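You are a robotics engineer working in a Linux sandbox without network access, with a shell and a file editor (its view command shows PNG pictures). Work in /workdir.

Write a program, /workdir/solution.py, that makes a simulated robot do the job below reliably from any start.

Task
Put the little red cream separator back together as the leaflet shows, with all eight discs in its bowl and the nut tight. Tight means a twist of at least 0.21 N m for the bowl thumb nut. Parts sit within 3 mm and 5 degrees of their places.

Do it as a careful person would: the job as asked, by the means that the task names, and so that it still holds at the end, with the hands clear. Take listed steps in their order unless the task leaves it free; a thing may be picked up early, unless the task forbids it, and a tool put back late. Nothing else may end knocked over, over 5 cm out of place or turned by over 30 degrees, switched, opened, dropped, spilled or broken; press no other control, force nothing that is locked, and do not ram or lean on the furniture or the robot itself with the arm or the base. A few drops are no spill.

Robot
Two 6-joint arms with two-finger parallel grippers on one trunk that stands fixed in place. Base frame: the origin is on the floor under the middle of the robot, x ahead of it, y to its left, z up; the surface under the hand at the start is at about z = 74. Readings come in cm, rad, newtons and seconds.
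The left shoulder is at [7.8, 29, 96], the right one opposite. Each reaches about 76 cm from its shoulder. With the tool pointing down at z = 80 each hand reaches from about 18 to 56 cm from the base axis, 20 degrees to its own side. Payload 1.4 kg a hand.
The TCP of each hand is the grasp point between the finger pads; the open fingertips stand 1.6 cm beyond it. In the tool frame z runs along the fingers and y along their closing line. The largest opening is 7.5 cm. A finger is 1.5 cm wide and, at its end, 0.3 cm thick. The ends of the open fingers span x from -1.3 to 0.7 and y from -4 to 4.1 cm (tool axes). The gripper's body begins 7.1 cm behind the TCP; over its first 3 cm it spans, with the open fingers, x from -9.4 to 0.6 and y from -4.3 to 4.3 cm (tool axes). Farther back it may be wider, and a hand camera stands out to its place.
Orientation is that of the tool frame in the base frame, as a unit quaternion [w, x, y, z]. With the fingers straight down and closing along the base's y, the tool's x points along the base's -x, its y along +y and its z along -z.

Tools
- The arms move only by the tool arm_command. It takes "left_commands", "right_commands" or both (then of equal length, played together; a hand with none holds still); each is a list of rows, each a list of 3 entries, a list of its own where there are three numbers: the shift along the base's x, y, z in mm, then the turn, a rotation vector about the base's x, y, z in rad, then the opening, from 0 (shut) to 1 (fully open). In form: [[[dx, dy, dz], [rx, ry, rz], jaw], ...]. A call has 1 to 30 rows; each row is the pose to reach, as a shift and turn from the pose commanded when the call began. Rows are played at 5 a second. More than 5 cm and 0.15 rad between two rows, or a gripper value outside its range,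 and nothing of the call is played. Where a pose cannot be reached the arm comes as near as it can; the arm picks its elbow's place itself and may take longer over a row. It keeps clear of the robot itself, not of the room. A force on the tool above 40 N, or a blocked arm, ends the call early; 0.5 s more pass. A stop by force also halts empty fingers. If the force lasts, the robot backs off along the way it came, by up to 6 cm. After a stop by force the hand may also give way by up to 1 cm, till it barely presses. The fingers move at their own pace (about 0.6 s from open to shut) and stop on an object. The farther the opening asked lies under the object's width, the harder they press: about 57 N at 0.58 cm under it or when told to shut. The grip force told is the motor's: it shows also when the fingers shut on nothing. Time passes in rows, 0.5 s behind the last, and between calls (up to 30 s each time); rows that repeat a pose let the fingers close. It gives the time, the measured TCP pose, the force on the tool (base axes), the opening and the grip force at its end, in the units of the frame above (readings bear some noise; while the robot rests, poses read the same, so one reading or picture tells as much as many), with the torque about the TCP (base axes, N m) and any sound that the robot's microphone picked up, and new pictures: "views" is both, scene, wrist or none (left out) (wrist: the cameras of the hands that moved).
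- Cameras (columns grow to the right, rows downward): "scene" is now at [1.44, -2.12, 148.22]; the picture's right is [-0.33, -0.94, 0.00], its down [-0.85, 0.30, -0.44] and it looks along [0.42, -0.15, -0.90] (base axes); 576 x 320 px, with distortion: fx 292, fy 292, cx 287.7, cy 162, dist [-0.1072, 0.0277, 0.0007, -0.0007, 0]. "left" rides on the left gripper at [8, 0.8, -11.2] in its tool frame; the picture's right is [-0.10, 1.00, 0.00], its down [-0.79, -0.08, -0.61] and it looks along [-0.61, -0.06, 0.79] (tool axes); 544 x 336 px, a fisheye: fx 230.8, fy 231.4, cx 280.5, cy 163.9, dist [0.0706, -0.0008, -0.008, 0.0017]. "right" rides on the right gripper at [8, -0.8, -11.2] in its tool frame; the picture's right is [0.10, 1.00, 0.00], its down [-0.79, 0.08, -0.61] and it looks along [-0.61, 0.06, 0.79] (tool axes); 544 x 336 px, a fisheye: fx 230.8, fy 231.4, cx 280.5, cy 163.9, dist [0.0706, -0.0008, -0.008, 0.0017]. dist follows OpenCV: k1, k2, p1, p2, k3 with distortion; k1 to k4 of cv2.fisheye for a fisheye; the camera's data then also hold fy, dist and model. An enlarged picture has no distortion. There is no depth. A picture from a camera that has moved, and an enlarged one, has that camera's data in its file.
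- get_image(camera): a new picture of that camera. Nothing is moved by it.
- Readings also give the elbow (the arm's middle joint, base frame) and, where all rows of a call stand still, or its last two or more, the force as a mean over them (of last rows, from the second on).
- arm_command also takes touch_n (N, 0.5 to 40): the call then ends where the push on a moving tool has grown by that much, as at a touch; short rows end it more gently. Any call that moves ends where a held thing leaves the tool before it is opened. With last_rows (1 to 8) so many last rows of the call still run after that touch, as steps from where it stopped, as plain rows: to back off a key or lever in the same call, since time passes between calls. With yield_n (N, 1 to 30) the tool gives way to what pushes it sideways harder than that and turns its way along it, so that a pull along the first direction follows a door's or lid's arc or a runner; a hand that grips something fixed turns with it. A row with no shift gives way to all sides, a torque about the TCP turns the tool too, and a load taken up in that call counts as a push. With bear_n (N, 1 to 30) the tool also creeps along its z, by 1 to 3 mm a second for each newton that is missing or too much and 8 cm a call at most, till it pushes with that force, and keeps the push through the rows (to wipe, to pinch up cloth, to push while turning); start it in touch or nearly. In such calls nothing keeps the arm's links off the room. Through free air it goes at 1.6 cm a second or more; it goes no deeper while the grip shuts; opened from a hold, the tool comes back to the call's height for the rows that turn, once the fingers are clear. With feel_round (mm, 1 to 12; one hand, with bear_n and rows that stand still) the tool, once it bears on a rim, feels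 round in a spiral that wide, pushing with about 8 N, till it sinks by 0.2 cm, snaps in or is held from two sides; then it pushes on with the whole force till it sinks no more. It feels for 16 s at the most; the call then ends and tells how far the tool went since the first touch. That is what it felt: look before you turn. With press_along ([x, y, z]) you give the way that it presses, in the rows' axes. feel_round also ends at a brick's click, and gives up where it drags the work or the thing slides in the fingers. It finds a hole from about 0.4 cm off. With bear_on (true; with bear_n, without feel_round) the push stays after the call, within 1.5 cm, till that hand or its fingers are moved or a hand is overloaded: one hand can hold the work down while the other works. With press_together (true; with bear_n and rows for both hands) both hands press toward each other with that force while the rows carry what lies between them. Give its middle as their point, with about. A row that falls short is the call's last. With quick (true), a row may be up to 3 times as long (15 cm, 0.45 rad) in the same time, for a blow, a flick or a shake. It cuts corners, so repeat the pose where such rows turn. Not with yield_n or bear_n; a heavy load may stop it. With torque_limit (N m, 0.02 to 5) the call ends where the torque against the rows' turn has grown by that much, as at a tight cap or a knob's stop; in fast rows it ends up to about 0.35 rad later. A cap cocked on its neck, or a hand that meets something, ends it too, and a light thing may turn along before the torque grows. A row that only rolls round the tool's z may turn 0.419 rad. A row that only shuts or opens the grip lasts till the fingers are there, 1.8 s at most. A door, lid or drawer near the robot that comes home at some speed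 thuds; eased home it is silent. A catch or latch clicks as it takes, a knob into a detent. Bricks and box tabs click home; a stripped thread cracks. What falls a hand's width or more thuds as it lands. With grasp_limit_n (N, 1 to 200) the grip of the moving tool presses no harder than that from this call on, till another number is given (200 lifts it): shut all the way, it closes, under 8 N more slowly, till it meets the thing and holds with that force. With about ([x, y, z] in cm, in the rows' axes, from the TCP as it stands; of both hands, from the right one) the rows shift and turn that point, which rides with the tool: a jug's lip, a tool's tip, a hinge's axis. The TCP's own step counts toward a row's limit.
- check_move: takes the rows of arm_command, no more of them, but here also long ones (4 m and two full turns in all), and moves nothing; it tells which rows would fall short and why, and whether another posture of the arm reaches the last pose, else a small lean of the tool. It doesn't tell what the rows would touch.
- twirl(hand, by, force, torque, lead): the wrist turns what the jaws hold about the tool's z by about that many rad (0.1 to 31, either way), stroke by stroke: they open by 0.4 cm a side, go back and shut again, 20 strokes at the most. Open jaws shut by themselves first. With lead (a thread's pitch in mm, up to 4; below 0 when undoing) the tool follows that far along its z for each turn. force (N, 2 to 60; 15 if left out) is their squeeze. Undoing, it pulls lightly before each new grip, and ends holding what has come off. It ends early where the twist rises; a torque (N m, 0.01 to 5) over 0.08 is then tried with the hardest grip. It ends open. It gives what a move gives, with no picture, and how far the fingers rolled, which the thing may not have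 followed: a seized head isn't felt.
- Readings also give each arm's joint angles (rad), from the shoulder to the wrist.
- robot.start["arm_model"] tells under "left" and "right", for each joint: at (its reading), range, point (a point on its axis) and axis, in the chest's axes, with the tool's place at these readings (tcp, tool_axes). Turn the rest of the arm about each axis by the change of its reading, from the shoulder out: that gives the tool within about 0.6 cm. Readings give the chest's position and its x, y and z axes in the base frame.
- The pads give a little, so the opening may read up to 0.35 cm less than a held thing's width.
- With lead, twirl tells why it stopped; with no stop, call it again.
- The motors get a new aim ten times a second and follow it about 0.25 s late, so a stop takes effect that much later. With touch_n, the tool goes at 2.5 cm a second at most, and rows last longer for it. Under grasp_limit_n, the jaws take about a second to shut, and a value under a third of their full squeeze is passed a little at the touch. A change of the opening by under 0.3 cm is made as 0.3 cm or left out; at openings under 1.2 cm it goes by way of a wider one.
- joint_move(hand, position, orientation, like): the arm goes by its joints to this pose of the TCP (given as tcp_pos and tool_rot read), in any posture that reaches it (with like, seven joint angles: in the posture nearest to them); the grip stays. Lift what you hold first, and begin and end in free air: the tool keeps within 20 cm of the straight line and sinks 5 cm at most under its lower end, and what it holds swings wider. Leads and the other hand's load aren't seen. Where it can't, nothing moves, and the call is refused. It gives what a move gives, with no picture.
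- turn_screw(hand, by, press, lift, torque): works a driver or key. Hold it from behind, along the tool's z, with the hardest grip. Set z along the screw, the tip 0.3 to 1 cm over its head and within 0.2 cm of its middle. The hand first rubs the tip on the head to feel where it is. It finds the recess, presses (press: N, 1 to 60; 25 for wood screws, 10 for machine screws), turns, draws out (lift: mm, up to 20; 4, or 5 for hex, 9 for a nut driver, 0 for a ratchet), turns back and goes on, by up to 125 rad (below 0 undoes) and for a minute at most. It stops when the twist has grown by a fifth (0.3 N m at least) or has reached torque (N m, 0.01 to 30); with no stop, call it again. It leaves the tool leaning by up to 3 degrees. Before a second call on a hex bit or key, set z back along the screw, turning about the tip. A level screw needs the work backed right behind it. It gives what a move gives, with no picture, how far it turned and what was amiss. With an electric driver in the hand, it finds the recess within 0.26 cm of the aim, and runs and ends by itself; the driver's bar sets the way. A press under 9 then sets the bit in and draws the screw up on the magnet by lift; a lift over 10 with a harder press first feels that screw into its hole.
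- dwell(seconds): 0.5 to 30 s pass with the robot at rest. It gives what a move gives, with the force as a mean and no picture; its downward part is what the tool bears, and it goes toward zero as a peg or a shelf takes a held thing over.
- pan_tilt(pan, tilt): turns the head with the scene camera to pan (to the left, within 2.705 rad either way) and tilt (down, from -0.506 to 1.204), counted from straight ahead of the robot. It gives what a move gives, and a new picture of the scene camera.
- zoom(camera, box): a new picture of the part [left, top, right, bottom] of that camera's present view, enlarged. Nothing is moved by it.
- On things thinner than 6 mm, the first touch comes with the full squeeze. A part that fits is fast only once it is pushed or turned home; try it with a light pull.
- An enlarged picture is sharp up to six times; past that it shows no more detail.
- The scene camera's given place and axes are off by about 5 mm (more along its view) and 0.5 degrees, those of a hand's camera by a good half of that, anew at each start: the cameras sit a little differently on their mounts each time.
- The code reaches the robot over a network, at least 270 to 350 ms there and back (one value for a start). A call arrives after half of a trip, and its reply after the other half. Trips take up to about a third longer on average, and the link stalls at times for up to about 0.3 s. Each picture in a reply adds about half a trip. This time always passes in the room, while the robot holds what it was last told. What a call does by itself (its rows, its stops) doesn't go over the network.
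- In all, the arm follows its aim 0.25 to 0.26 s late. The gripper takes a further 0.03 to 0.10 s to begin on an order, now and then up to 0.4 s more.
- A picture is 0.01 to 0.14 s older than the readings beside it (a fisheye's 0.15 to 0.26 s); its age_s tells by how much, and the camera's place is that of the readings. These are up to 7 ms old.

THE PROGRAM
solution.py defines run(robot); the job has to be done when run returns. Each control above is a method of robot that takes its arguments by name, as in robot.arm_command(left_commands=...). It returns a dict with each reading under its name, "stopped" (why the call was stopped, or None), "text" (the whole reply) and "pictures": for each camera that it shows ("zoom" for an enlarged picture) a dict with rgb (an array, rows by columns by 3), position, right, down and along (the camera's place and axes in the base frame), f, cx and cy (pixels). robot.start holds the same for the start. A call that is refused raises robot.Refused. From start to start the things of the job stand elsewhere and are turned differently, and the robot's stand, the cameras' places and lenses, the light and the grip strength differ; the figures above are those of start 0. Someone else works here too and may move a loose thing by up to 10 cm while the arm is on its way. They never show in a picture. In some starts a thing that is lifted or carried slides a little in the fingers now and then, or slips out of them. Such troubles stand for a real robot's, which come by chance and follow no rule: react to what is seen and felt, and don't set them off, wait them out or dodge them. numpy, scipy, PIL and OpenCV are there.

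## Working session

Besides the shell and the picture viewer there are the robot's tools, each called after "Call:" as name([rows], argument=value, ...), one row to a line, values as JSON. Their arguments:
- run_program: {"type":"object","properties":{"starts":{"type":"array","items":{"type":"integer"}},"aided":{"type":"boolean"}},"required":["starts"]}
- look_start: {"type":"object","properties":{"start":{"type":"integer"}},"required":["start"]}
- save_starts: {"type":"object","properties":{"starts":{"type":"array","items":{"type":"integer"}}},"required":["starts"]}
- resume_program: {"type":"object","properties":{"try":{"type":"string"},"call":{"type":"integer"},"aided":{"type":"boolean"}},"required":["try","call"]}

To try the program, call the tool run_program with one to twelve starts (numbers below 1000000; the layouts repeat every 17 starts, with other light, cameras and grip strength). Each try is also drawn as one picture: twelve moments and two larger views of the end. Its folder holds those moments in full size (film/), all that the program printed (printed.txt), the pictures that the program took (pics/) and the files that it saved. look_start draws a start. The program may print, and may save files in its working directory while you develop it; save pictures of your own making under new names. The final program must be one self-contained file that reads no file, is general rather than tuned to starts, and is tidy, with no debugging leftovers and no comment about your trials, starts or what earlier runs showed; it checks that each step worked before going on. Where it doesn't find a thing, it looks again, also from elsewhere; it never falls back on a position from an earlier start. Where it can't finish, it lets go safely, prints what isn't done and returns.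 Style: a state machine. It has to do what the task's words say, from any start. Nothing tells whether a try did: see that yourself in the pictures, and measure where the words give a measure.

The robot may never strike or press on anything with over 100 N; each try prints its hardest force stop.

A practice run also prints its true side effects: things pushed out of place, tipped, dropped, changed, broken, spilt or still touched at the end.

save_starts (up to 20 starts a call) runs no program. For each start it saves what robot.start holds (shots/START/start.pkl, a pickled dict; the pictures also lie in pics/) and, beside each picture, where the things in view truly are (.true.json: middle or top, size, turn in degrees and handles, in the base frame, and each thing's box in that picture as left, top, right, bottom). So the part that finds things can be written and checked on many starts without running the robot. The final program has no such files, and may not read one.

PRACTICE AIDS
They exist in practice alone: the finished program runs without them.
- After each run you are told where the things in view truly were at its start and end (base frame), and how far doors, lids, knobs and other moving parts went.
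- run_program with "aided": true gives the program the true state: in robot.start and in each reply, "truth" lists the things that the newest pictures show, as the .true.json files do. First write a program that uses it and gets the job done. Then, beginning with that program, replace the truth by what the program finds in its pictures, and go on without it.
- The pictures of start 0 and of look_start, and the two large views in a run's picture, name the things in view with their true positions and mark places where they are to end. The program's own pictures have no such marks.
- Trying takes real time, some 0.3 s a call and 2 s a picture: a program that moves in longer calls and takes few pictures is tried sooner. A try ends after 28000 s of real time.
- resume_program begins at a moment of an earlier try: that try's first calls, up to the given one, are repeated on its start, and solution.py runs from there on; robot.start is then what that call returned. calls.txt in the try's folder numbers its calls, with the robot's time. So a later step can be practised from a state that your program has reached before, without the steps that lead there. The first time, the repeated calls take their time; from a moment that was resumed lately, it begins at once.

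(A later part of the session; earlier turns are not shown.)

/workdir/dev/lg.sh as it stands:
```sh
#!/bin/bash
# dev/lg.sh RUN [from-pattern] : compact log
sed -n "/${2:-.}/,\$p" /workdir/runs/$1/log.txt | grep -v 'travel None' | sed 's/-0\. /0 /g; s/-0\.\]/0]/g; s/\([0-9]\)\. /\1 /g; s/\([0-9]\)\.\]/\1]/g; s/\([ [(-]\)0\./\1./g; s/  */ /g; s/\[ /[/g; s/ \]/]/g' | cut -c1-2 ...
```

```bash
cd /workdir; dev/lg.sh 027_start30 "== step 12" | grep -v " room \| tower \| verify" | cut -c1-130 | sed -n '/turns 6/,$p' | head -90
```

```text
 [416 1091s] turns 6.11 .86
-> tighten
 [419 1098s] probe 5 [-.08 -.05 -.25] [.3 .2 0] -.01 .05 -.07 2.86 53.70 4.10 2.20 1.50 .07
 [420 1100s] probe 10 [-.04 -.07 -.26] [.3 .3 .6] -.01 .03 .06 2.81 53.80 3.60 1.30 1.80 .01
 [421 1101s] probe 15 [-.03 -.14 -.25] [.3 -.2 1.7] .01 -.05 .31 2.78 53.70 1.60 .10 1.40 -.18
 [422 1103s] probe 20 [-.04 -.15 -.23] [.3 -.3 1.9] .03 -.02 .35 2.78 53.90 3.70 .70 .90 -.20
 [423 1105s] probe 25 [.02 -.12 -.23] [0 -.2 1.9] .00 -.10 .34 2.78 53.70 3.40 1.00 1.50 -.27
 [424 1107s] probe 30 [.04 -.11 -.25] [-.1 -.3 2.4] .01 -.10 .35 2.78 53.70 1.70 .40 .20 -.25
 [425 1109s] probe 35 [.04 -.13 -.26] [-.1 -.4 2.3] .01 -.11 .38 2.78 53.90 1.80 .30 1.80 -.30
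 [426 1111s] probe 40 [.05 -.19 -.21] [0 -.6 2.5] -.17 .02 .48 2.78 53.40 6.80 3.10 3.00 -.38
 [427 1112s] probe 45 [.04 -.13 -.23] [-.3 -.6 2.9] -.03 -.12 .47 2.78 54.20 3.80 1.10 1.90 -.34
 [428 1115s] probe 50 [.05 -.14 -.21] [-.1 -.8 3] -.17 .05 .57 2.78 53.90 7.90 3.40 3.40 -.42
 [429 1117s] probe 55 [.05 -.18 -.25] [-.2 -.7 3.2] -.08 -.20 .51 2.78 54.20 .60 -1.00 .60 -.44
 [430 1119s] probe 60 [.07 -.22 -.27] [-.4 -.7 3.5] -.09 -.27 .63 2.78 53.90 -6.50 -3.70 1.20 -.50
 [431 1121s] probe 65 [.02 -.18 -.25] [-.5 -.7 3.5] -.08 -.17 .57 2.78 54.10 -2.50 -1.70 .40 -.44
 [432 1123s] probe 70 [.05 -.21 -.24] [-.5 -.6 3.9] -.14 -.17 .59 2.78 53.60 1.20 -.30 .80 -.49
 [433 1125s] probe 75 [.04 -.24 -.25] [-.6 -.4 4] -.17 -.15 .69 2.78 53.90 .60 -.90 .40 -.51
 [434 1127s] probe 80 [.02 -.24 -.3] [-.5 -.4 4.3] -.15 -.34 .76 2.78 54.10 -7.00 -4.40 .10 -.59
 [435 1129s] probe 85 [0 -.23 -.25] [-.7 -.5 4] -.16 -.08 .75 2.81 54.00 5.10 .90 2.20 -.54
 [436 1131s] probe 90 [-.01 -.24 -.28] [-.8 -.4 4.5] -.05 -.15 .72 2.81 53.30 -2.00 -3.40 -.50 -.56
 [437 1134s] probe 95 [-.04 -.23 -.28] [-.7 -.4 4.5] -.09 -.18 .73 2.81 53.80 -2.20 -3.70 .00 -.59
 [438 1136s] probe 100 [-.01 -.27 -.24] [-.9 -.4 4.8] -.22 -.15 .87 2.81 53.90 3.80 1.20 .90 -.69
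 [439 1138s] probe 105 [-.04 -.29 -.26] [-1 -.3 5] -.16 -.14 .81 2.81 53.70 .60 -.70 .70 -.64
 [440 1140s] probe 110 [-.05 -.28 -.29] [-1.2 .1 5.2] -.16 -.14 .80 2.81 54.00 -2.00 -2.50 .50 -.71
 [441 1143s] probe 115 [-.09 -.29 -.32] [-1.3 .2 5.4] -.09 -.11 .89 2.81 53.70 -5.60 -6.00 -.10 -.73
 [442 1145s] probe 120 [-.17 -.32 -.3] [-1.3 .1 5.7] -.20 -.03 .96 2.81 53.90 -4.00 -4.60 -.40 -.80
 [443 1147s] probe 125 [-.35 -.31 -.3] [-1.1 .4 5.1] -.15 .05 .79 2.89 53.80 -2.60 -2.60 -.30 -.63
 [444 1150s] probe 130 [-.45 -.29 -.32] [-.7 .8 4] -.15 .04 .65 2.94 54.00 -2.60 -2.00 -.50 -.60
 [445 1152s] probe 135 [-.4 -.28 -.29] [-.4 .9 2.8] .03 .03 .49 2.97 54.10 -.30 -.80 -.10 -.45
 [446 1154s] probe 140 [-.37 -.28 -.32] [-.2 .6 2.4] .01 -.01 .36 2.97 53.50 -1.70 -2.30 -1.00 -.31
 [447 1156s] probe 145 [-.23 -.3 -.28] [-.2 .5 1] -.05 -.01 .17 2.94 54.10 4.20 3.40 1.40 -.20
 [448 1157s] probe 150 [-.16 -.27 -.28] [0 .2 .1] .04 .04 -.02 2.86 54.00 .20 -.80 .50 .01
 [453 1169s] probe 5 [-.19 -.06 -.06] [.4 0 1.9] .04 -.09 .36 2.97 53.60 -6.10 -3.80 1.30 -.22
 [454 1171s] probe 10 [-.16 -.04 -.05] [.5 -.1 .8] .04 -.05 .18 2.94 54.00 5.50 1.60 3.40 -.17
 [455 1173s] probe 15 [-.08 -.03 -.07] [.5 .1 .1] .05 .01 -.04 2.86 53.70 2.90 1.10 3.40 .02
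 [456 1175s] probe 20 [-.02 .01 -.07] [.6 .2 0] .02 -.07 -.03 2.78 53.60 3.10 1.90 3.10 .03
 [457 1176s] probe 25 [-.02 -.02 -.1] [.9 -.5 2.6] .06 -.15 .44 2.78 53.60 .20 -1.60 2.30 -.34
 [458 1178s] probe 30 [-.05 -.08 -.08] [.2 -.7 4.6] -.06 -.13 .76 2.78 54.60 1.40 -.80 3.00 -.68
 [459 1181s] probe 35 [-.06 0 -.08] [-.1 -.9 5] -.05 .03 .91 2.86 53.80 6.50 2.40 4.20 -.80
 [460 1183s] probe 40 [-.01 .1 -.05] [.1 -1 4.3] -.10 -.12 .71 2.92 54.20 2.40 1.70 2.90 -.60
 [461 1185s] probe 45 [.07 .22 -.05] [.5 -1.1 3.4] -.02 -.03 .58 2.97 54.30 3.40 1.20 3.90 -.50
 [462 1187s] probe 50 [.15 .31 -.08] [.8 -1 3.1] .01 .08 .48 2.97 53.40 -4.40 -2.90 .30 -.32
 [463 1189s] probe 55 [.4 .43 -.11] [1.3 -1 .1] -.03 .06 -.02 2.83 54.00 1.90 1.30 5.50 .02
 [464 1191s] probe 60 [.55 .42 -.03] [1.4 -1.2 .6] -.02 .07 .02 2.78 54.80 3.10 1.80 2.60 -.09
 [465 1193s] probe 65 [.65 .41 -.05] [1.2 -1.6 1.4] .00 .02 .21 2.75 54.10 2.50 1.30 1.10 -.15
 [466 1195s] probe 70 [.68 .29 -.08] [1.1 -1.6 2.3] -.04 -.09 .35 2.75 54.40 1.30 .60 1.20 -.28
 [467 1197s] probe 75 [.69 .24 -.08] [.5 -1.9 2.3] -.08 -.10 .37 2.75 54.00 -.80 -1.30 .00 -.30
 [468 1199s] probe 80 [.76 .26 -.06] [.8 -2 1.8] -.02 .09 .27 2.73 53.90 2.90 .70 2.40 -.12
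 [469] STOP stopped in row 1 (right hand): the held thing left the tool; the commanded pose is now the measured one
-> recover
 [469 1200s] setback keeps slipping out of the fingers
-> reach_nut
 [475 1210s] turns 6.53 .87
-> tighten
 [477 1216s] closed 3.00 -.05 -.04 -.03 F[0 0 0] g54
 [478] STOP stopped in row 18 (right hand): the torque grew by the amount asked; the commanded pose is now the measured one
 [478 1222s] twist 3 2.75 -.01 -.05 .01 [.03 .14 -.27] [.5 -.7 4.1] F[0 0 0] g54
 [483 1232s] closed 3.00 .10 -.09 .01 F[-4 -2 0] g53
 [485] STOP stopped in row 10 (right hand): the held thing left the tool; the commanded pose is now the measured one
-> recover
 [485 1246s] setback keeps slipping out of the fingers
-> reach_nut
 [489 1254s] turns 6.61 .85
-> tighten
 [491 1259s] closed 2.81 .04 -.10 .08 F[-1 0 0] g54
 [493] STOP stopped in row 6 (right hand): the held thing left the tool; the commanded pose is now the measured one
-> recover
 [493 1268s] setback keeps slipping out of the fingers
-> reach_nut
 [497 1276s] turns 6.61 .88
-> tighten
 [500 1284s] closed 2.78 -.05 -.01 -.03 F[-2 0 0] g54
 [502] STOP stopped in row 5 (right hand): the held thing left the tool; the commanded pose is now the measured one
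-> recover
 [502 1294s] setback keeps slipping out of the fingers
-> reach_nut
 [506 1302s] turns 6.61 .86
-> tighten
 [509 1310s] closed 2.78 -.03 -.01 -.17 F[1 1 0] g54
 [510] STOP stopped in row 5 (right hand): the torque grew by the amount asked; the commanded pose is now the measured one
 [510 1312s] twist 0 2.75 .04 -.03 -.04 [-.29 -.09 .09] [.6 -.3 -3.7] F[-1 0 -1] g54
 [514 1318s] closed 2.81 .04 -.08 -.14 F[-4 -2 0] g54
 [515] STOP stopped in row 21 (right hand): the held thing left the tool; the commanded pose is now the measured one
-> recover
 [515 1325s] setback keeps slipping out of the fingers
-> reach_nut
 [519 1332s] turns 6.61 .96
-> tighten
 [522 1340s] closed 2.81 .00 .00 -.13 F[1 1 0] g54
 [523] STOP stopped in row 9 (right hand): the torque grew by the amount asked; the commanded pose is now the measured one
```

```bash
cd /workdir; ls dev dev/src runs | head -150; wc -l dev/src/*.py
```

```text
dev:
base.py
build.sh
core.py
dbg.py
draw.py
e1.py
e2.py
e3.py
e4.py
fault.py
g1.py
g2.py
g3.py
g4.py
g5.py
g6.py
g7.py
g8.py
ins.py
lag.py
lay.py
lg.sh
mock.py
mont.py
out
plot.py
rec.py
refine.py
resume.sh
shapes0.py
show.py
src
src_v6
src_v7
t1.py
t10.py
t11.py
t12.py
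t13.py
t14.py
t15.py
t16.py
t17.py
t18.py
t19.py
t2.py
t20.py
t21.py
t22.py
t23.py
t24.py
t25.py
t26.py
t27.py
t28.py
t3.py
t30.py
t31.py
t4.py
t5.py
t6.py
t7.py
t8.py
t9.py
tab.py
vis0.py
x1.py
x10.py
x2.py
x3.py
x3p.py
x4.py
x5.py
x6.py
x7.py
x8.py
x9.py

dev/src:
a_geometry.py
b_vision.py
c_parts.py
d_arm.py
e_world.py
f_plan.py
g_job.py

runs:
002_start14
003_start14
004_start14
005_start14
006_start0
007_start10
007_start11
007_start2
007_start6
008_start10
008_start2
008_start4
009_start4
010_start0
010_start4
011_start0
011_start2
011_start4
012_start0
013_start0
014_start0
015_start0
016_start0
017_start0
017_start4
017_start9
018_start0
018_start13
018_start4
018_start9
019_start13
020_start0
020_start13
020_start4
020_start9
021_start0
022_start0
022_start11
022_start14
022_start3
022_start4
023_start0
024_start0
024_start11
024_start14
024_start16
024_start3
024_start4
024_start6
024_start9
025_start0
025_start16
025_start3
025_start4
026_start0
027_start17
027_start18
027_start19
027_start20
027_start21
027_start23
   324 dev/src/a_geometry.py
   276 dev/src/b_vision.py
   192 dev/src/c_parts.py
   368 dev/src/d_arm.py
   244 dev/src/e_world.py
   166 dev/src/f_plan.py
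   636 dev/src/g_job.py
  2206 total
```

```bash
cd /workdir; cat dev/src/g_job.py
```

```text
# ---------------------------------------------------------------- the job

MOST_SETBACKS = 12      # for each step
TURN = 2 * np.pi


class Failure(Exception):
    """The job can't go on."""


def lined_up(T, target, keep_bearing=False):
    """The target, turned about its axis to be nearest to the pose unless its bearing matters."""
    return target if keep_bearing else pose(target[:3, 3], swing(T[:3, 2], target[:3, 2]) @ T[:3, :3])


class Job:
    """A state machine: each state is a method that returns the next state."""

    def __init__(self, robot):
        self.robot = robot
        self.world = World(robot)
        self.steps = list(STEPS)
        self.arm = self.part = self.plan = None
        self.load = None            # the held part, in the tool frame
        self.setbacks, self.failed_plans, self.grip_higher = 0, [], 0.0
        self.stroke = None          # tool poses round the nut
        self.turned = None          # how far the nut has been turned since it was put on
        self.nut_resists = False

    def note(self, *what): pass

    @property
    def step(self):
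        return self.steps[0]

    @property
    def grip(self):
        return self.plan.grip

    @property
    def support(self):
        return self.world.of_kind(self.step.on)[0]

    @property
    def held(self):
        pieces = self.load.pieces
        if self.part.kind is RING and self.arm.width < 5.4:     # it is squashed between the fingers
            across, squash = self.plan.hold[:3, 1], 1 - (self.arm.width + 0.15) / (2 * RING.shape.radius)
            pieces = [(RING.shape, pose(rotation=np.eye(3) - squash * np.outer(across, across)))]
        return Body(pieces, self.arm.tool @ self.load.T)

    def candidates(self):
        return [part for part in self.world.of_kind(self.step.kind) if not part.seated]

    def seat(self, height=0.0):
        """Where the part of this step belongs, or a pose that much higher."""
        seat = self.support.T @ pose(UP * (self.step.height + height))
        if self.step.bearing is not None:
            seat = seat @ spin(yaw_of(self.world.stand.T) + self.step.bearing - yaw_of(seat))
        return seat

    def seat_for(self, T, height=0.0):
        """The same, turned as the part at this pose best goes there."""
        return lined_up(T, self.seat(height), self.step.bearing is not None)

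    def tool_over_seat(self, height):
        return self.seat_for(self.held.T, height) @ inverse(self.load.T)

    def off_seat(self):
        """The twist by which the part lies off its seat."""
        return twist_to(self.seat_for(self.part.T), self.part.T)

    def sits(self):
        return np.all(sizes(self.off_seat()) < (0.3, self.step.play, self.step.lean * DEG))

    def clear_height(self):
        """Height over the seat at which the part passes over the tower."""
        return max(part.top for part in self.world.tower) - self.seat()[2, 3] + 1.2

    def lowest(self):
        """How near over its seat the fingertips let the held part come."""
        if self.step.floor is None:
            return 0.0
        under = self.held.position[2] - apply(self.arm.tool, finger_points(self.arm.width))[:, 2].min()
        return self.step.floor + max(under, 0)

    def can_insert(self):
        """Tells whether the hand, as it now holds the part, has reach and room at the seat."""
        world, arm = self.world, self.arm
        tools = np.array([self.tool_over_seat(height) for height in (self.lowest(), self.step.mouth + 0.8)])
        gaps = np.minimum(hand_clearance(world, arm, tools, arm.width, world.tower),
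                          clearance(world, apply_all(tools, finger_points(arm.width))) + 0.3)
        self.note("room", gaps.round(2), arm.joints_for(tools)[1].round(2))
        return gaps.min() > -0.2 and arm.joints_for(tools)[1].min() > -0.03

    def grips(self):
        """Tells by the opening whether the fingers are shut on the part."""
        width = self.arm.width
        return 2.35 < width < 5.95 if self.part.kind is RING else -0.45 < width - self.grip.width < 0.25

    def grip_pose(self):
        """The tool's pose at the part, with the fingertips clear of what lies under the part."""
        goal = self.part.T @ self.plan.hold
        tips = apply(goal, finger_points(self.grip.width))[:, 2].min()
        if self.world.on_tower(self.part):
            floor = self.seat(0.12)[2, 3]
        else:
            floor = min(MAT, self.part.points()[:, 2].min()) - 0.1
        return raised(goal, max(floor - tips, 0) + self.grip_higher)

    def setback(self, what):
        """Counts an attempt at this step that has failed."""
        self.note("setback", what)
        self.setbacks += 1
        if self.setbacks >= MOST_SETBACKS:
            raise Failure(f"the {self.step.kind.name} {what}")

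    # ------------------------------------------------------------ moves

    def travel(self, arm, goal, **options):
        if arm.move(route(self.world, arm, goal, self.load if arm is self.arm else None), **options):
            raise Blocked

    def rise(self, height):
        self.arm.move([(raised(self.arm.tool, height), True, BRISK)])

    def park(self, arm):
        if np.linalg.norm((arm.tool - arm.parked())[:3, 3]) > 3:
            self.travel(arm, arm.parked())

    def take_over(self, arm):
        """Makes this arm the one that works."""
        for other in self.world.arms:
            if other is not arm:
                self.arm = other
                self.park(other)
        self.arm = arm
        if not arm.calibrated:
            self.calibrate(arm)

    def overlook(self, aside, back, turned, tilt):
        """Brings the hand high over the table, short of a point beside the stand, and turns it inward (degrees)."""
        arm, side = self.arm, np.sign(self.arm.turret[1])
        height = max(body.top for body in self.world.bodies()) + 10
        way = (self.world.stand.position + [0, side * aside, 0] - arm.turret) * [1, 1, 0]
        place = arm.turret * [1, 1, 0] + unit(way) * min(np.linalg.norm(way) - back, 44) + UP * min(height, 102)
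        heading = np.arctan2(way[1], way[0]) - side * turned * DEG
        arm.move(route(self.world, arm, pose(place, tool_axes(heading, tilt * DEG))), FULL_OPENING)

    def calibrate(self, arm):
        """Looks at the table from a few sides to learn the arm's errors."""
        fingers_found, views = False, 0
        for view in ((22, 8, 25, 15), (5, 9, -20, 25), (15, 14, 0, 20), (10, 5, 10, 30), (30, 10, 0, 20)):
            self.overlook(*view)
            fingers_found = fingers_found or arm.find_fingers()
            views += fingers_found and self.world.locate_camera(arm.look_round())
            self.note("calibrate", arm.side, fingers_found, views)
            if views == 2:
                arm.calibrated = True
                return
        raise Failure(f"the {arm.side} hand's camera can't find its bearings")

    def lower(self, height, speed):
        """Lowers the held part to a height over its seat; the soft arm limits the push.  Returns the height reached."""
        self.arm.move([(self.tool_over_seat(height), True, speed)], free=False)
        self.note("descend", height, twist_to(self.tool_over_seat(0), self.arm.tool))
        return (self.held.position - self.seat()[:3, 3])[2]

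    @staticmethod
    def let_go(arm, opening, rise):
        """Opens the hand and draws it up."""
        arm.set_opening(opening, 2)
        arm.move([(raised(arm.tool, 1.5), True, SLOW), (raised(arm.tool, rise), True, BRISK)])

    # ------------------------------------------------------------ measurements

    def measure_tower(self, body):
        """Measures the tower in a picture that holds the body, too.  Returns the picture and whether it was seen."""
        rim = self.world.rim
        crown = rim.points()
        picture = self.arm.look(np.vstack([body.points(), crown[crown[:, 2] > rim.top - 0.5]]))
        marks = dict.fromkeys([rim, self.support, self.world.tower[-1]])
        fits = [self.world.observe(picture, mark, [body]) for mark in marks]
        self.note("tower", fits)
        return picture, any(fit.support > GOOD_FIT for fit in fits)

    def measure_held(self):
        """Measures the tower and the held part.  Returns for each whether it was seen."""
        world, arm = self.world, self.arm
        if not self.grips():
            raise Slipped
        picture, tower_seen = self.measure_tower(self.held)
        pivot = apply(arm.tool, self.plan.contact)
        for scale in (1, 3):
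            prior = spread(np.array([0.2, 0.04, 0.2]) * scale, np.array([1, 3, 1]) * scale * DEG, arm.tool[:3, :3])
            fit = match(picture, [self.held], world.screens(picture, [self.held]), pivot, prior, tries=3)
            if fit.support > GOOD_FIT:
                self.load.T = inverse(arm.tool) @ motion(fit.twist, pivot) @ self.held.T
                break
        self.note("measure", picture, fit)
        return tower_seen, fit.support > GOOD_FIT

    def measure_placed(self, depth=0.0):
        """Measures the part that was let go, so deep under its seat or higher.  Returns whether it was seen."""
        world, part = self.world, self.part
        part.T = expected = lined_up(part.T, self.seat(-depth))
        if part in world.parts:
            world.take_out(part)
        picture, _ = self.measure_tower(part)
        world.parts.append(part)

        def fit_at(height, scale):
            part.T = raised(expected, height)
            noise = spread(np.array([0.12, 0.12, 0.2]) * scale, [2 * DEG * scale, 2 * DEG * scale, part.kind.turns])
            world.belief.renew(part, noise, self.support.rates(part.position))
            return world.fit(picture, part, tries=3)

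        lowest = -1.0 if part.kind is NUT else -self.step.play      # lower down it would be the part beneath
        for scale, heights in ((1, [0.0]), (1, [0.3]), (3, np.arange(0, self.step.mouth + 0.7, 1.2))):
            fits = [(fit.support, height) for height in heights for fit in [fit_at(height, scale)[2]]
                    if fit.support > GOOD_FIT and height + fit.twist[2] > lowest]
            if fits:
                world.take_in(picture, *fit_at(max(fits)[1], scale))
                break
        else:
            part.T = expected
        self.note("verify", picture, fits, self.off_seat())
        return bool(fits)

    # ------------------------------------------------------------ states: finding the parts

    def survey(self):
        world = self.world
        for arm in world.arms:
            arm.move([(arm.parked(), False, FAST)])
        for pan in (-0.15, 0.5, -0.8):
            for guess in search(world.head.aim(pan, 1.0), STAND, pose((45, 0, MAT)), (30, 55), 2):
                centre = guess[:3, 3]
                pictures = [world.head.look(centre + [1, 0, 1], 60)]
                world.admit(world.sightings(pictures[0], STAND, centre, (6, 6), False))
                if world.parts:
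                    world.stand.seated = True
                    pictures += [world.head.look(centre + [1, aside, 1], 60) for aside in (27, -32)]
                    return self.choose if world.find_in(pictures, centre, (28, 56)) else self.look_elsewhere
        raise Failure("the stand is not found")

    def look_around(self):
        """Looks for a lost part near its last place."""
        if self.part in self.world.parts:
            self.world.take_out(self.part)
        self.turned = None
        self.park(self.arm)
        centre = self.part.position * [1, 1, 0] + UP * MAT
        picture = self.world.head.look(centre, 50)
        found = self.world.find_in([picture], centre, (14, 14))
        self.note("around", picture, found)
        return self.choose if found else self.look_elsewhere

    def look_elsewhere(self):
        """Searches the whole table with the scene camera."""
        world = self.world
        for arm in world.arms:
            self.park(arm)
        for offset in ((-14, 34), (14, 34), (-14, -42), (12, -42), (-14, 0), (14, 0), (0, 58), (0, -64)):
            centre = world.stand.position + (*offset, 1)
            picture = world.head.look(centre, 60)
            self.note("elsewhere", picture, [kind.name for kind in world.missing()])
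            if world.find_in([picture], centre, (20, 30)):
                return self.choose
        return self.look_closely

    def look_closely(self):
        """Looks with the hand cameras into the places that are hidden from the scene camera."""
        world = self.world
        for arm in world.arms:
            self.take_over(arm)
            for view in ((18, 0, 40, 25), (38, 8, 0, 25)):
                self.overlook(*view)
                picture = arm.look_round()
                self.note("closely", picture, [kind.name for kind in world.missing()])
                if world.find_in([picture], arm.tool[:3, 3] * [1, 1, 0] + [8, 0, MAT], (24, 28)):
                    return self.choose
        if not self.candidates():
            raise Failure(f"the {self.step.kind.name} is not found")
        return self.choose

    def look_for_tower(self):
        """The tower is not under the hand; someone may have moved it."""
        self.setback("can't be lined up, for the separator is not seen")
        self.park(self.arm)
        found = self.world.find_tower()
        self.note("tower found", found, self.world.stand.position)
        return self.carry if found else self.put_back

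    # ------------------------------------------------------------ states: taking a part to its seat

    def choose(self):
        """Picks the part, the arm and the grip for the next step."""
        if not self.steps:
            return self.finish
        if not self.candidates():
            return self.look_elsewhere
        world, step = self.world, self.step
        self.part = min(self.candidates(), key=lambda part: level_distance(part.position, world.stand.position))
        grip = grip_for(world, self.part)
        lowest = 0.0 if step.floor is None else step.floor + grip.depth - grip.height
        plans = [best_plan(world, arm, self.part, self.seat(lowest), self.clear_height() - lowest + 0.5,
                           step.bearing is not None, self.failed_plans) for arm in world.arms]
        if not any(plans):
            raise Failure(f"no arm can bring the {step.kind.name} to its place")
        self.plan = min(filter(None, plans), key=lambda plan: plan.cost + (plan.arm is not self.arm))
        ready = self.plan.arm.calibrated
        self.take_over(self.plan.arm)
        return self.approach if ready else self.choose

    def approach(self):
        """Brings the open hand over the part and measures where that is."""
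        world, arm, part = self.world, self.arm, self.part
        self.travel(arm, raised(part.T @ self.plan.hold, pick_rise(part)), opening=self.grip.opening)
        picture = arm.look(part.points())
        fit = world.observe(picture, part, tries=3)
        if fit.support < GOOD_FIT:
            world.belief.loosen(part, world.resting_spread(part, True))
            fit = world.observe(picture, part, tries=5)
        self.note("approach", picture, fit)
        if fit.support < GOOD_FIT:
            self.setback("is not where it was")
            self.failed_plans.append(self.plan)
            return self.look_around
        return self.grasp

    def grasp(self):
        world, arm, part, grip = self.world, self.arm, self.part, self.grip
        goal = self.grip_pose()
        high, low = [part.T @ raised(self.plan.hold, height)
                     for height in (pick_rise(part) - 0.5, part.kind.shape.height - grip.height + grip.depth + 0.4)]
        if arm.move([(high, True, BRISK), (low, True, BRISK)]):
            raise Blocked
        arm.settle(low, (0.2, 0.6))
        arm.move([(goal, True, 0.8)], free=False)
        self.note("descend", twist_to(goal, arm.tool))
        if arm.tool[2, 3] - goal[2, 3] < 0.7:
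            arm.settle(goal, (0.12, 0.2), 2)
            self.note("at grip", twist_to(goal, arm.tool))
            arm.set_opening(0, 2, grasp_limit_n=grip.force)
            self.note("closed", arm.width)
            if self.grips():
                return self.lift
            self.grip_higher += 0.15 if arm.width > grip.width else -0.1
        self.setback("can't be gripped")
        self.failed_plans.append(self.plan)
        self.let_go(arm, grip.opening, pick_rise(part))
        world.belief.loosen(part, world.resting_spread(part, True))
        return self.choose

    def lift(self):
        world, arm, part = self.world, self.arm, self.part
        world.take_out(part)
        contact = self.plan.contact
        slip = apply(inverse(arm.tool) @ part.T @ self.plan.hold, contact) - contact
        self.load = Body(part.pieces, pose(slip * [1, 0, 1]) @ inverse(self.plan.hold))
        nearly_seated = np.all(sizes(self.off_seat()) < (0.7, self.step.mouth + 0.3, 10 * DEG))
        arm.move([(raised(arm.tool, 0.8 if nearly_seated else pick_rise(part)), True, 1.0)])
        self.note("lifted", arm.width)
        if not self.grips():
            raise Slipped
        return self.aim if nearly_seated else self.carry

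    def carry(self):
        self.travel(self.arm, self.seat_for(self.plan.target, self.clear_height()) @ inverse(self.load.T))
        return self.align

    def align(self):
        """Lines the part up with its seat and brings it to just over the seat's mouth."""
        seen = self.measure_held()
        if not all(seen):
            self.rise(2.0)
            seen = self.measure_held()
        if not seen[0]:
            return self.look_for_tower
        if not (seen[1] and self.can_insert()):
            self.setback("is not held fit for its seat")
            return self.put_back
        self.arm.move([(self.tool_over_seat(self.clear_height() - 0.3), True, SLOW),
                       (self.tool_over_seat(self.step.mouth + 0.8), True, 1.0)])
        return self.aim

    def aim(self):
        height = self.step.mouth + 0.8
        for _ in range(3):
            self.measure_held()
            if not self.can_insert():
                self.setback("sits badly in the fingers")
                return self.put_back
            level, _, askew = sizes(twist_to(self.held.T, self.seat_for(self.held.T, height)))
            self.arm.settle(self.tool_over_seat(height), (0.07, 0.35))
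            self.note("aim", level, askew / DEG, twist_to(self.held.T, self.seat_for(self.held.T, height)))
            if level < 0.4 and askew < 3 * DEG:
                break
        return self.insert

    def insert(self):
        """Lowers the part.  Where it lands on a rim, it is lifted and aimed anew."""
        step = self.step
        if step.floor is None:
            stages = [(-0.5, np.clip(step.mouth / 2, 0.35, 0.6))]
        else:
            stages = [(self.lowest(), self.lowest() + 0.9)]
        if step.mouth - 1.1 > stages[0][0] + 0.5:
            stages.insert(0, (step.mouth - 1.1, step.mouth - 0.5))
        for (height, bar), speed in zip(stages, (SLOW, 1.0)):
            reached = self.lower(height, speed)
            if reached > bar:
                self.setback("does not go onto its seat")
                self.arm.move([(self.tool_over_seat(max(step.mouth, reached) + 0.8), True, SLOW)])
                return self.aim
        if step.kind is RING:
            self.arm.settle(self.tool_over_seat(height), (0.1, 0.2), 2)
            self.note("settled", twist_to(self.tool_over_seat(0), self.arm.tool))
        return self.release

    def release(self):
        self.part.T, self.load = self.held.T, None
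        rise = self.clear_height() + 0.5 - self.off_seat()[2]
        self.let_go(self.arm, self.grip.opening, max(rise, pick_rise(self.part)))
        return self.verify

    def verify(self):
        """Looks whether the part sits on its seat; if not, it is taken up again."""
        seen = self.measure_placed()
        if not (seen and self.sits()):
            self.rise(2.5)
            seen = self.measure_placed()
        if not seen:
            self.setback("is not seen on its seat")
            return self.look_around
        if not self.sits():
            self.setback("does not sit right")
            return self.choose
        return self.brace if self.part.kind is NUT else self.next_step

    def next_step(self):
        self.part.seated = True
        self.setbacks, self.failed_plans, self.grip_higher, self.turned = 0, [], 0.0, None
        self.steps.pop(0)
        return self.choose

    # ------------------------------------------------------------ states: tightening the nut

    def nut_frame(self):
        """The pose of the nut for which the fingers are set; they cover it all along the thread."""
        return self.seat(0.2 - THREAD)

    def brace(self):
        """One hand takes hold of the hood, for the bowl spins freely on its spindle."""
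        world, hood = self.world, self.world.of_kind(HOOD)[0]
        self.turned = self.turned or 0.0
        best = best_brace(world, hood, self.nut_frame(), world.tower + [self.part])
        if not best:
            raise Failure("the hands can't get at the bowl to tighten the nut")
        arm, hold, turner = best
        self.note("brace", arm.side, angle_between(hold[:3, 2], -UP) / DEG)
        if not turner.calibrated:
            self.take_over(turner)
        self.take_over(arm)
        for height in (5.0, 2.0):
            self.travel(arm, raised(hood.T @ hold, height), opening=FULL_OPENING)
            picture = arm.look(np.vstack([hood.points(), self.part.points(), raised(hood.T, -3)[:3, 3]]))
            fits = [world.observe(picture, part, tries=3) for part in (world.stand, hood)]
            self.note("hover", picture, fits)
            if max(fit.support for fit in fits) < GOOD_FIT:
                self.setback("can't be tightened, for the bowl is not seen")
                self.park(arm)
                world.find_tower()
                return self.brace
        arm.move([(hood.T @ hold, True, 0.8)])
        arm.settle(hood.T @ hold, (0.08, 0.3))
        self.note("at grip", twist_to(hood.T @ hold, arm.tool))
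        arm.set_opening(0, 2, grasp_limit_n=30)
        self.note("closed", arm.width, twist_to(hood.T @ hold, arm.tool))
        if abs(arm.width - GRIPS[HOOD].width) > 0.45:
            self.setback("can't be tightened, for the bowl is not held")
            self.let_go(arm, FULL_OPENING, 5.0)
            return self.brace
        arm.move([(raised(hood.T @ hold, -1.0), True, SLOW)], free=False)
        self.note("descend", twist_to(hood.T @ hold, arm.tool))
        world.bracing, self.arm = {arm: arm.tool}, turner
        self.stroke = best_stroke(world, turner, self.nut_frame(), world.tower + [self.part])[1]
        if self.stroke is None:
            raise Blocked
        self.note("stroke", turner.side, len(self.stroke), angle_between(self.stroke[0][:3, 2], -UP) / DEG)
        return self.reach_nut

    def leave_bowl(self):
        """Both hands let go, the one at the nut first."""
        self.let_go(self.arm, self.grip.opening, 4.0)
        self.arm.move(route(self.world, self.arm, self.arm.parked()))
        (self.arm,), self.world.bracing = self.world.bracing, {}
        self.arm.move([(self.arm.tool, True, SLOW)], free=False)
        self.let_go(self.arm, FULL_OPENING, 7.0)

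    def reach_nut(self):
        """The other hand comes over the nut and looks how far it has run down."""
        self.travel(self.arm, raised(self.nut_frame() @ self.stroke[0], 3.5), opening=self.grip.opening)
        seen = self.measure_placed(-self.off_seat()[2])
        depth = -self.off_seat()[2]
        self.note("turns", self.turned / TURN, depth)
        if self.turned > 4 * TURN and depth < 0.15 or self.turned < TURN and not seen:
            self.setback("does not take the thread")
            self.leave_bowl()
            self.turned = None
            return self.choose
        if self.turned > 12 * TURN:
            self.setback("does not get tight")
        return self.tighten if self.nut_resists or self.turned > 8.5 * TURN else self.screw

    def twist(self, angle, force, torque, speed):
        """Turns the nut stroke by stroke, clockwise for an angle over 0.  Returns whether it resisted with the torque."""
        arm, goal = self.arm, self.turned + angle
        tools = self.nut_frame() @ self.stroke[::int(np.sign(angle))]
        while (goal - self.turned) * np.sign(angle) > 15 * DEG:
            arm.move([(tools[0], True, 0.8)])
            arm.settle(tools[0], (0.12, 0.25), 2)
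            arm.set_opening(0, 2, grasp_limit_n=force)
            self.note("closed", arm.width, arm.reply[arm.side + "_wrist_torque"])
            if not self.grips():
                raise Slipped
            stopped = arm.move([(raised(tool, -0.5), True, speed) for tool in tools], free=False, torque_limit=torque)
            reached = int(np.argmin([sizes(twist_to(arm.tool, tool))[2] for tool in tools]))
            self.note("twist", reached, arm.width, arm.reply[arm.side + "_wrist_torque"], twist_to(tools[reached], arm.tool))
            self.turned += np.sign(angle) * reached * (HEADINGS[1] - HEADINGS[0])
            arm.set_opening(self.grip.opening, 2)
            arm.move([(tool, True, FAST) for tool in tools[reached::-1]])
            if stopped:
                if "torque" not in stopped:
                    raise Blocked
                return True
        return False

    def screw(self):
        """Runs the nut down the thread."""
        self.nut_resists = self.twist(2 * TURN, 25, 0.18, FAST)
        return self.reach_nut

    def tighten(self):
        """Turns slowly with the hardest grip.  The nut is tight when it resists twice at the same place."""
        self.nut_resists = self.twist(TURN / 2, 60, TIGHT, 1.0)
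        place = self.turned
        if not (self.nut_resists and self.twist(TURN / 8, 60, TIGHT, 1.0) and self.turned - place < 35 * DEG):
            return self.reach_nut
        if self.turned < 4 * TURN and self.off_seat()[2] > -0.35:
            return self.unscrew
        self.leave_bowl()
        return self.next_step

    def unscrew(self):
        """The nut has jammed at the top of the thread: it is turned back to let it start anew."""
        self.setback("jams on the thread")
        self.twist(-self.turned - TURN / 2, 60, 2 * TIGHT, FAST)
        self.turned, self.nut_resists = 0.0, False
        return self.reach_nut

    # ------------------------------------------------------------ states: troubles and the end

    def recover(self):
        """The part has slipped out of the fingers, unless it has only given way in them."""
        self.setback("keeps slipping out of the fingers")
        if self.world.bracing:
            self.nut_resists = self.turned > 4 * TURN
            self.let_go(self.arm, self.grip.opening, 3.5)
            return self.reach_nut
        if self.load:
            if self.grips():
                return self.carry
            if self.world.on_tower(self.held):
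                return self.release
            self.part.T, self.load = self.held.T, None
        self.let_go(self.arm, self.grip.opening, 2.0)
        return self.look_around

    def back_off(self):
        """The arm has met something or its own limits."""
        self.setback("can't be reached")
        if not self.plan:
            return self.choose if self.world.parts else self.survey
        if self.world.bracing:
            self.leave_bowl()
        self.rise(3.0)
        if self.turned is not None:
            return self.brace
        if self.load:
            return self.put_back if self.setbacks % 4 == 0 else self.carry
        self.failed_plans.append(self.plan)
        return self.choose

    def put_back(self):
        """Sets the held part down where it was taken."""
        arm, part = self.arm, self.part
        goal = part.T @ inverse(self.load.T)
        arm.move(route(self.world, arm, raised(goal, pick_rise(part)), self.load))
        arm.settle(raised(goal, pick_rise(part)), (0.1, 0.4))
        arm.move([(goal, True, SLOW)], free=False)
        self.load = None
        self.let_go(arm, self.grip.opening, pick_rise(part))
        self.world.put_down(part)
        self.failed_plans.append(self.plan)
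        return self.choose

    def finish(self):
        for arm in self.world.arms:
            self.arm = arm
            self.park(arm)

    def give_up(self, reason):
        """Lets go of everything safely and tells what is left to do."""
        for needed, action in ((self.world.bracing, self.leave_bowl), (self.load, self.put_back),
                               (self.world.parts, self.finish)):
            if needed:
                with contextlib.suppress(Blocked, Slipped, self.robot.Refused):
                    action()
        print(f"Stopped: {reason}.  Not done:", ", ".join(step.kind.name for step in self.steps))


def run(robot):
    job = Job(robot)
    state = job.survey
    while state:
        try:
            state = state()
        except Slipped:
            state = job.recover
        except (Blocked, robot.Refused):
            state = job.back_off if job.steps else None
        except Failure as failure:
            state = job.give_up(failure)
```

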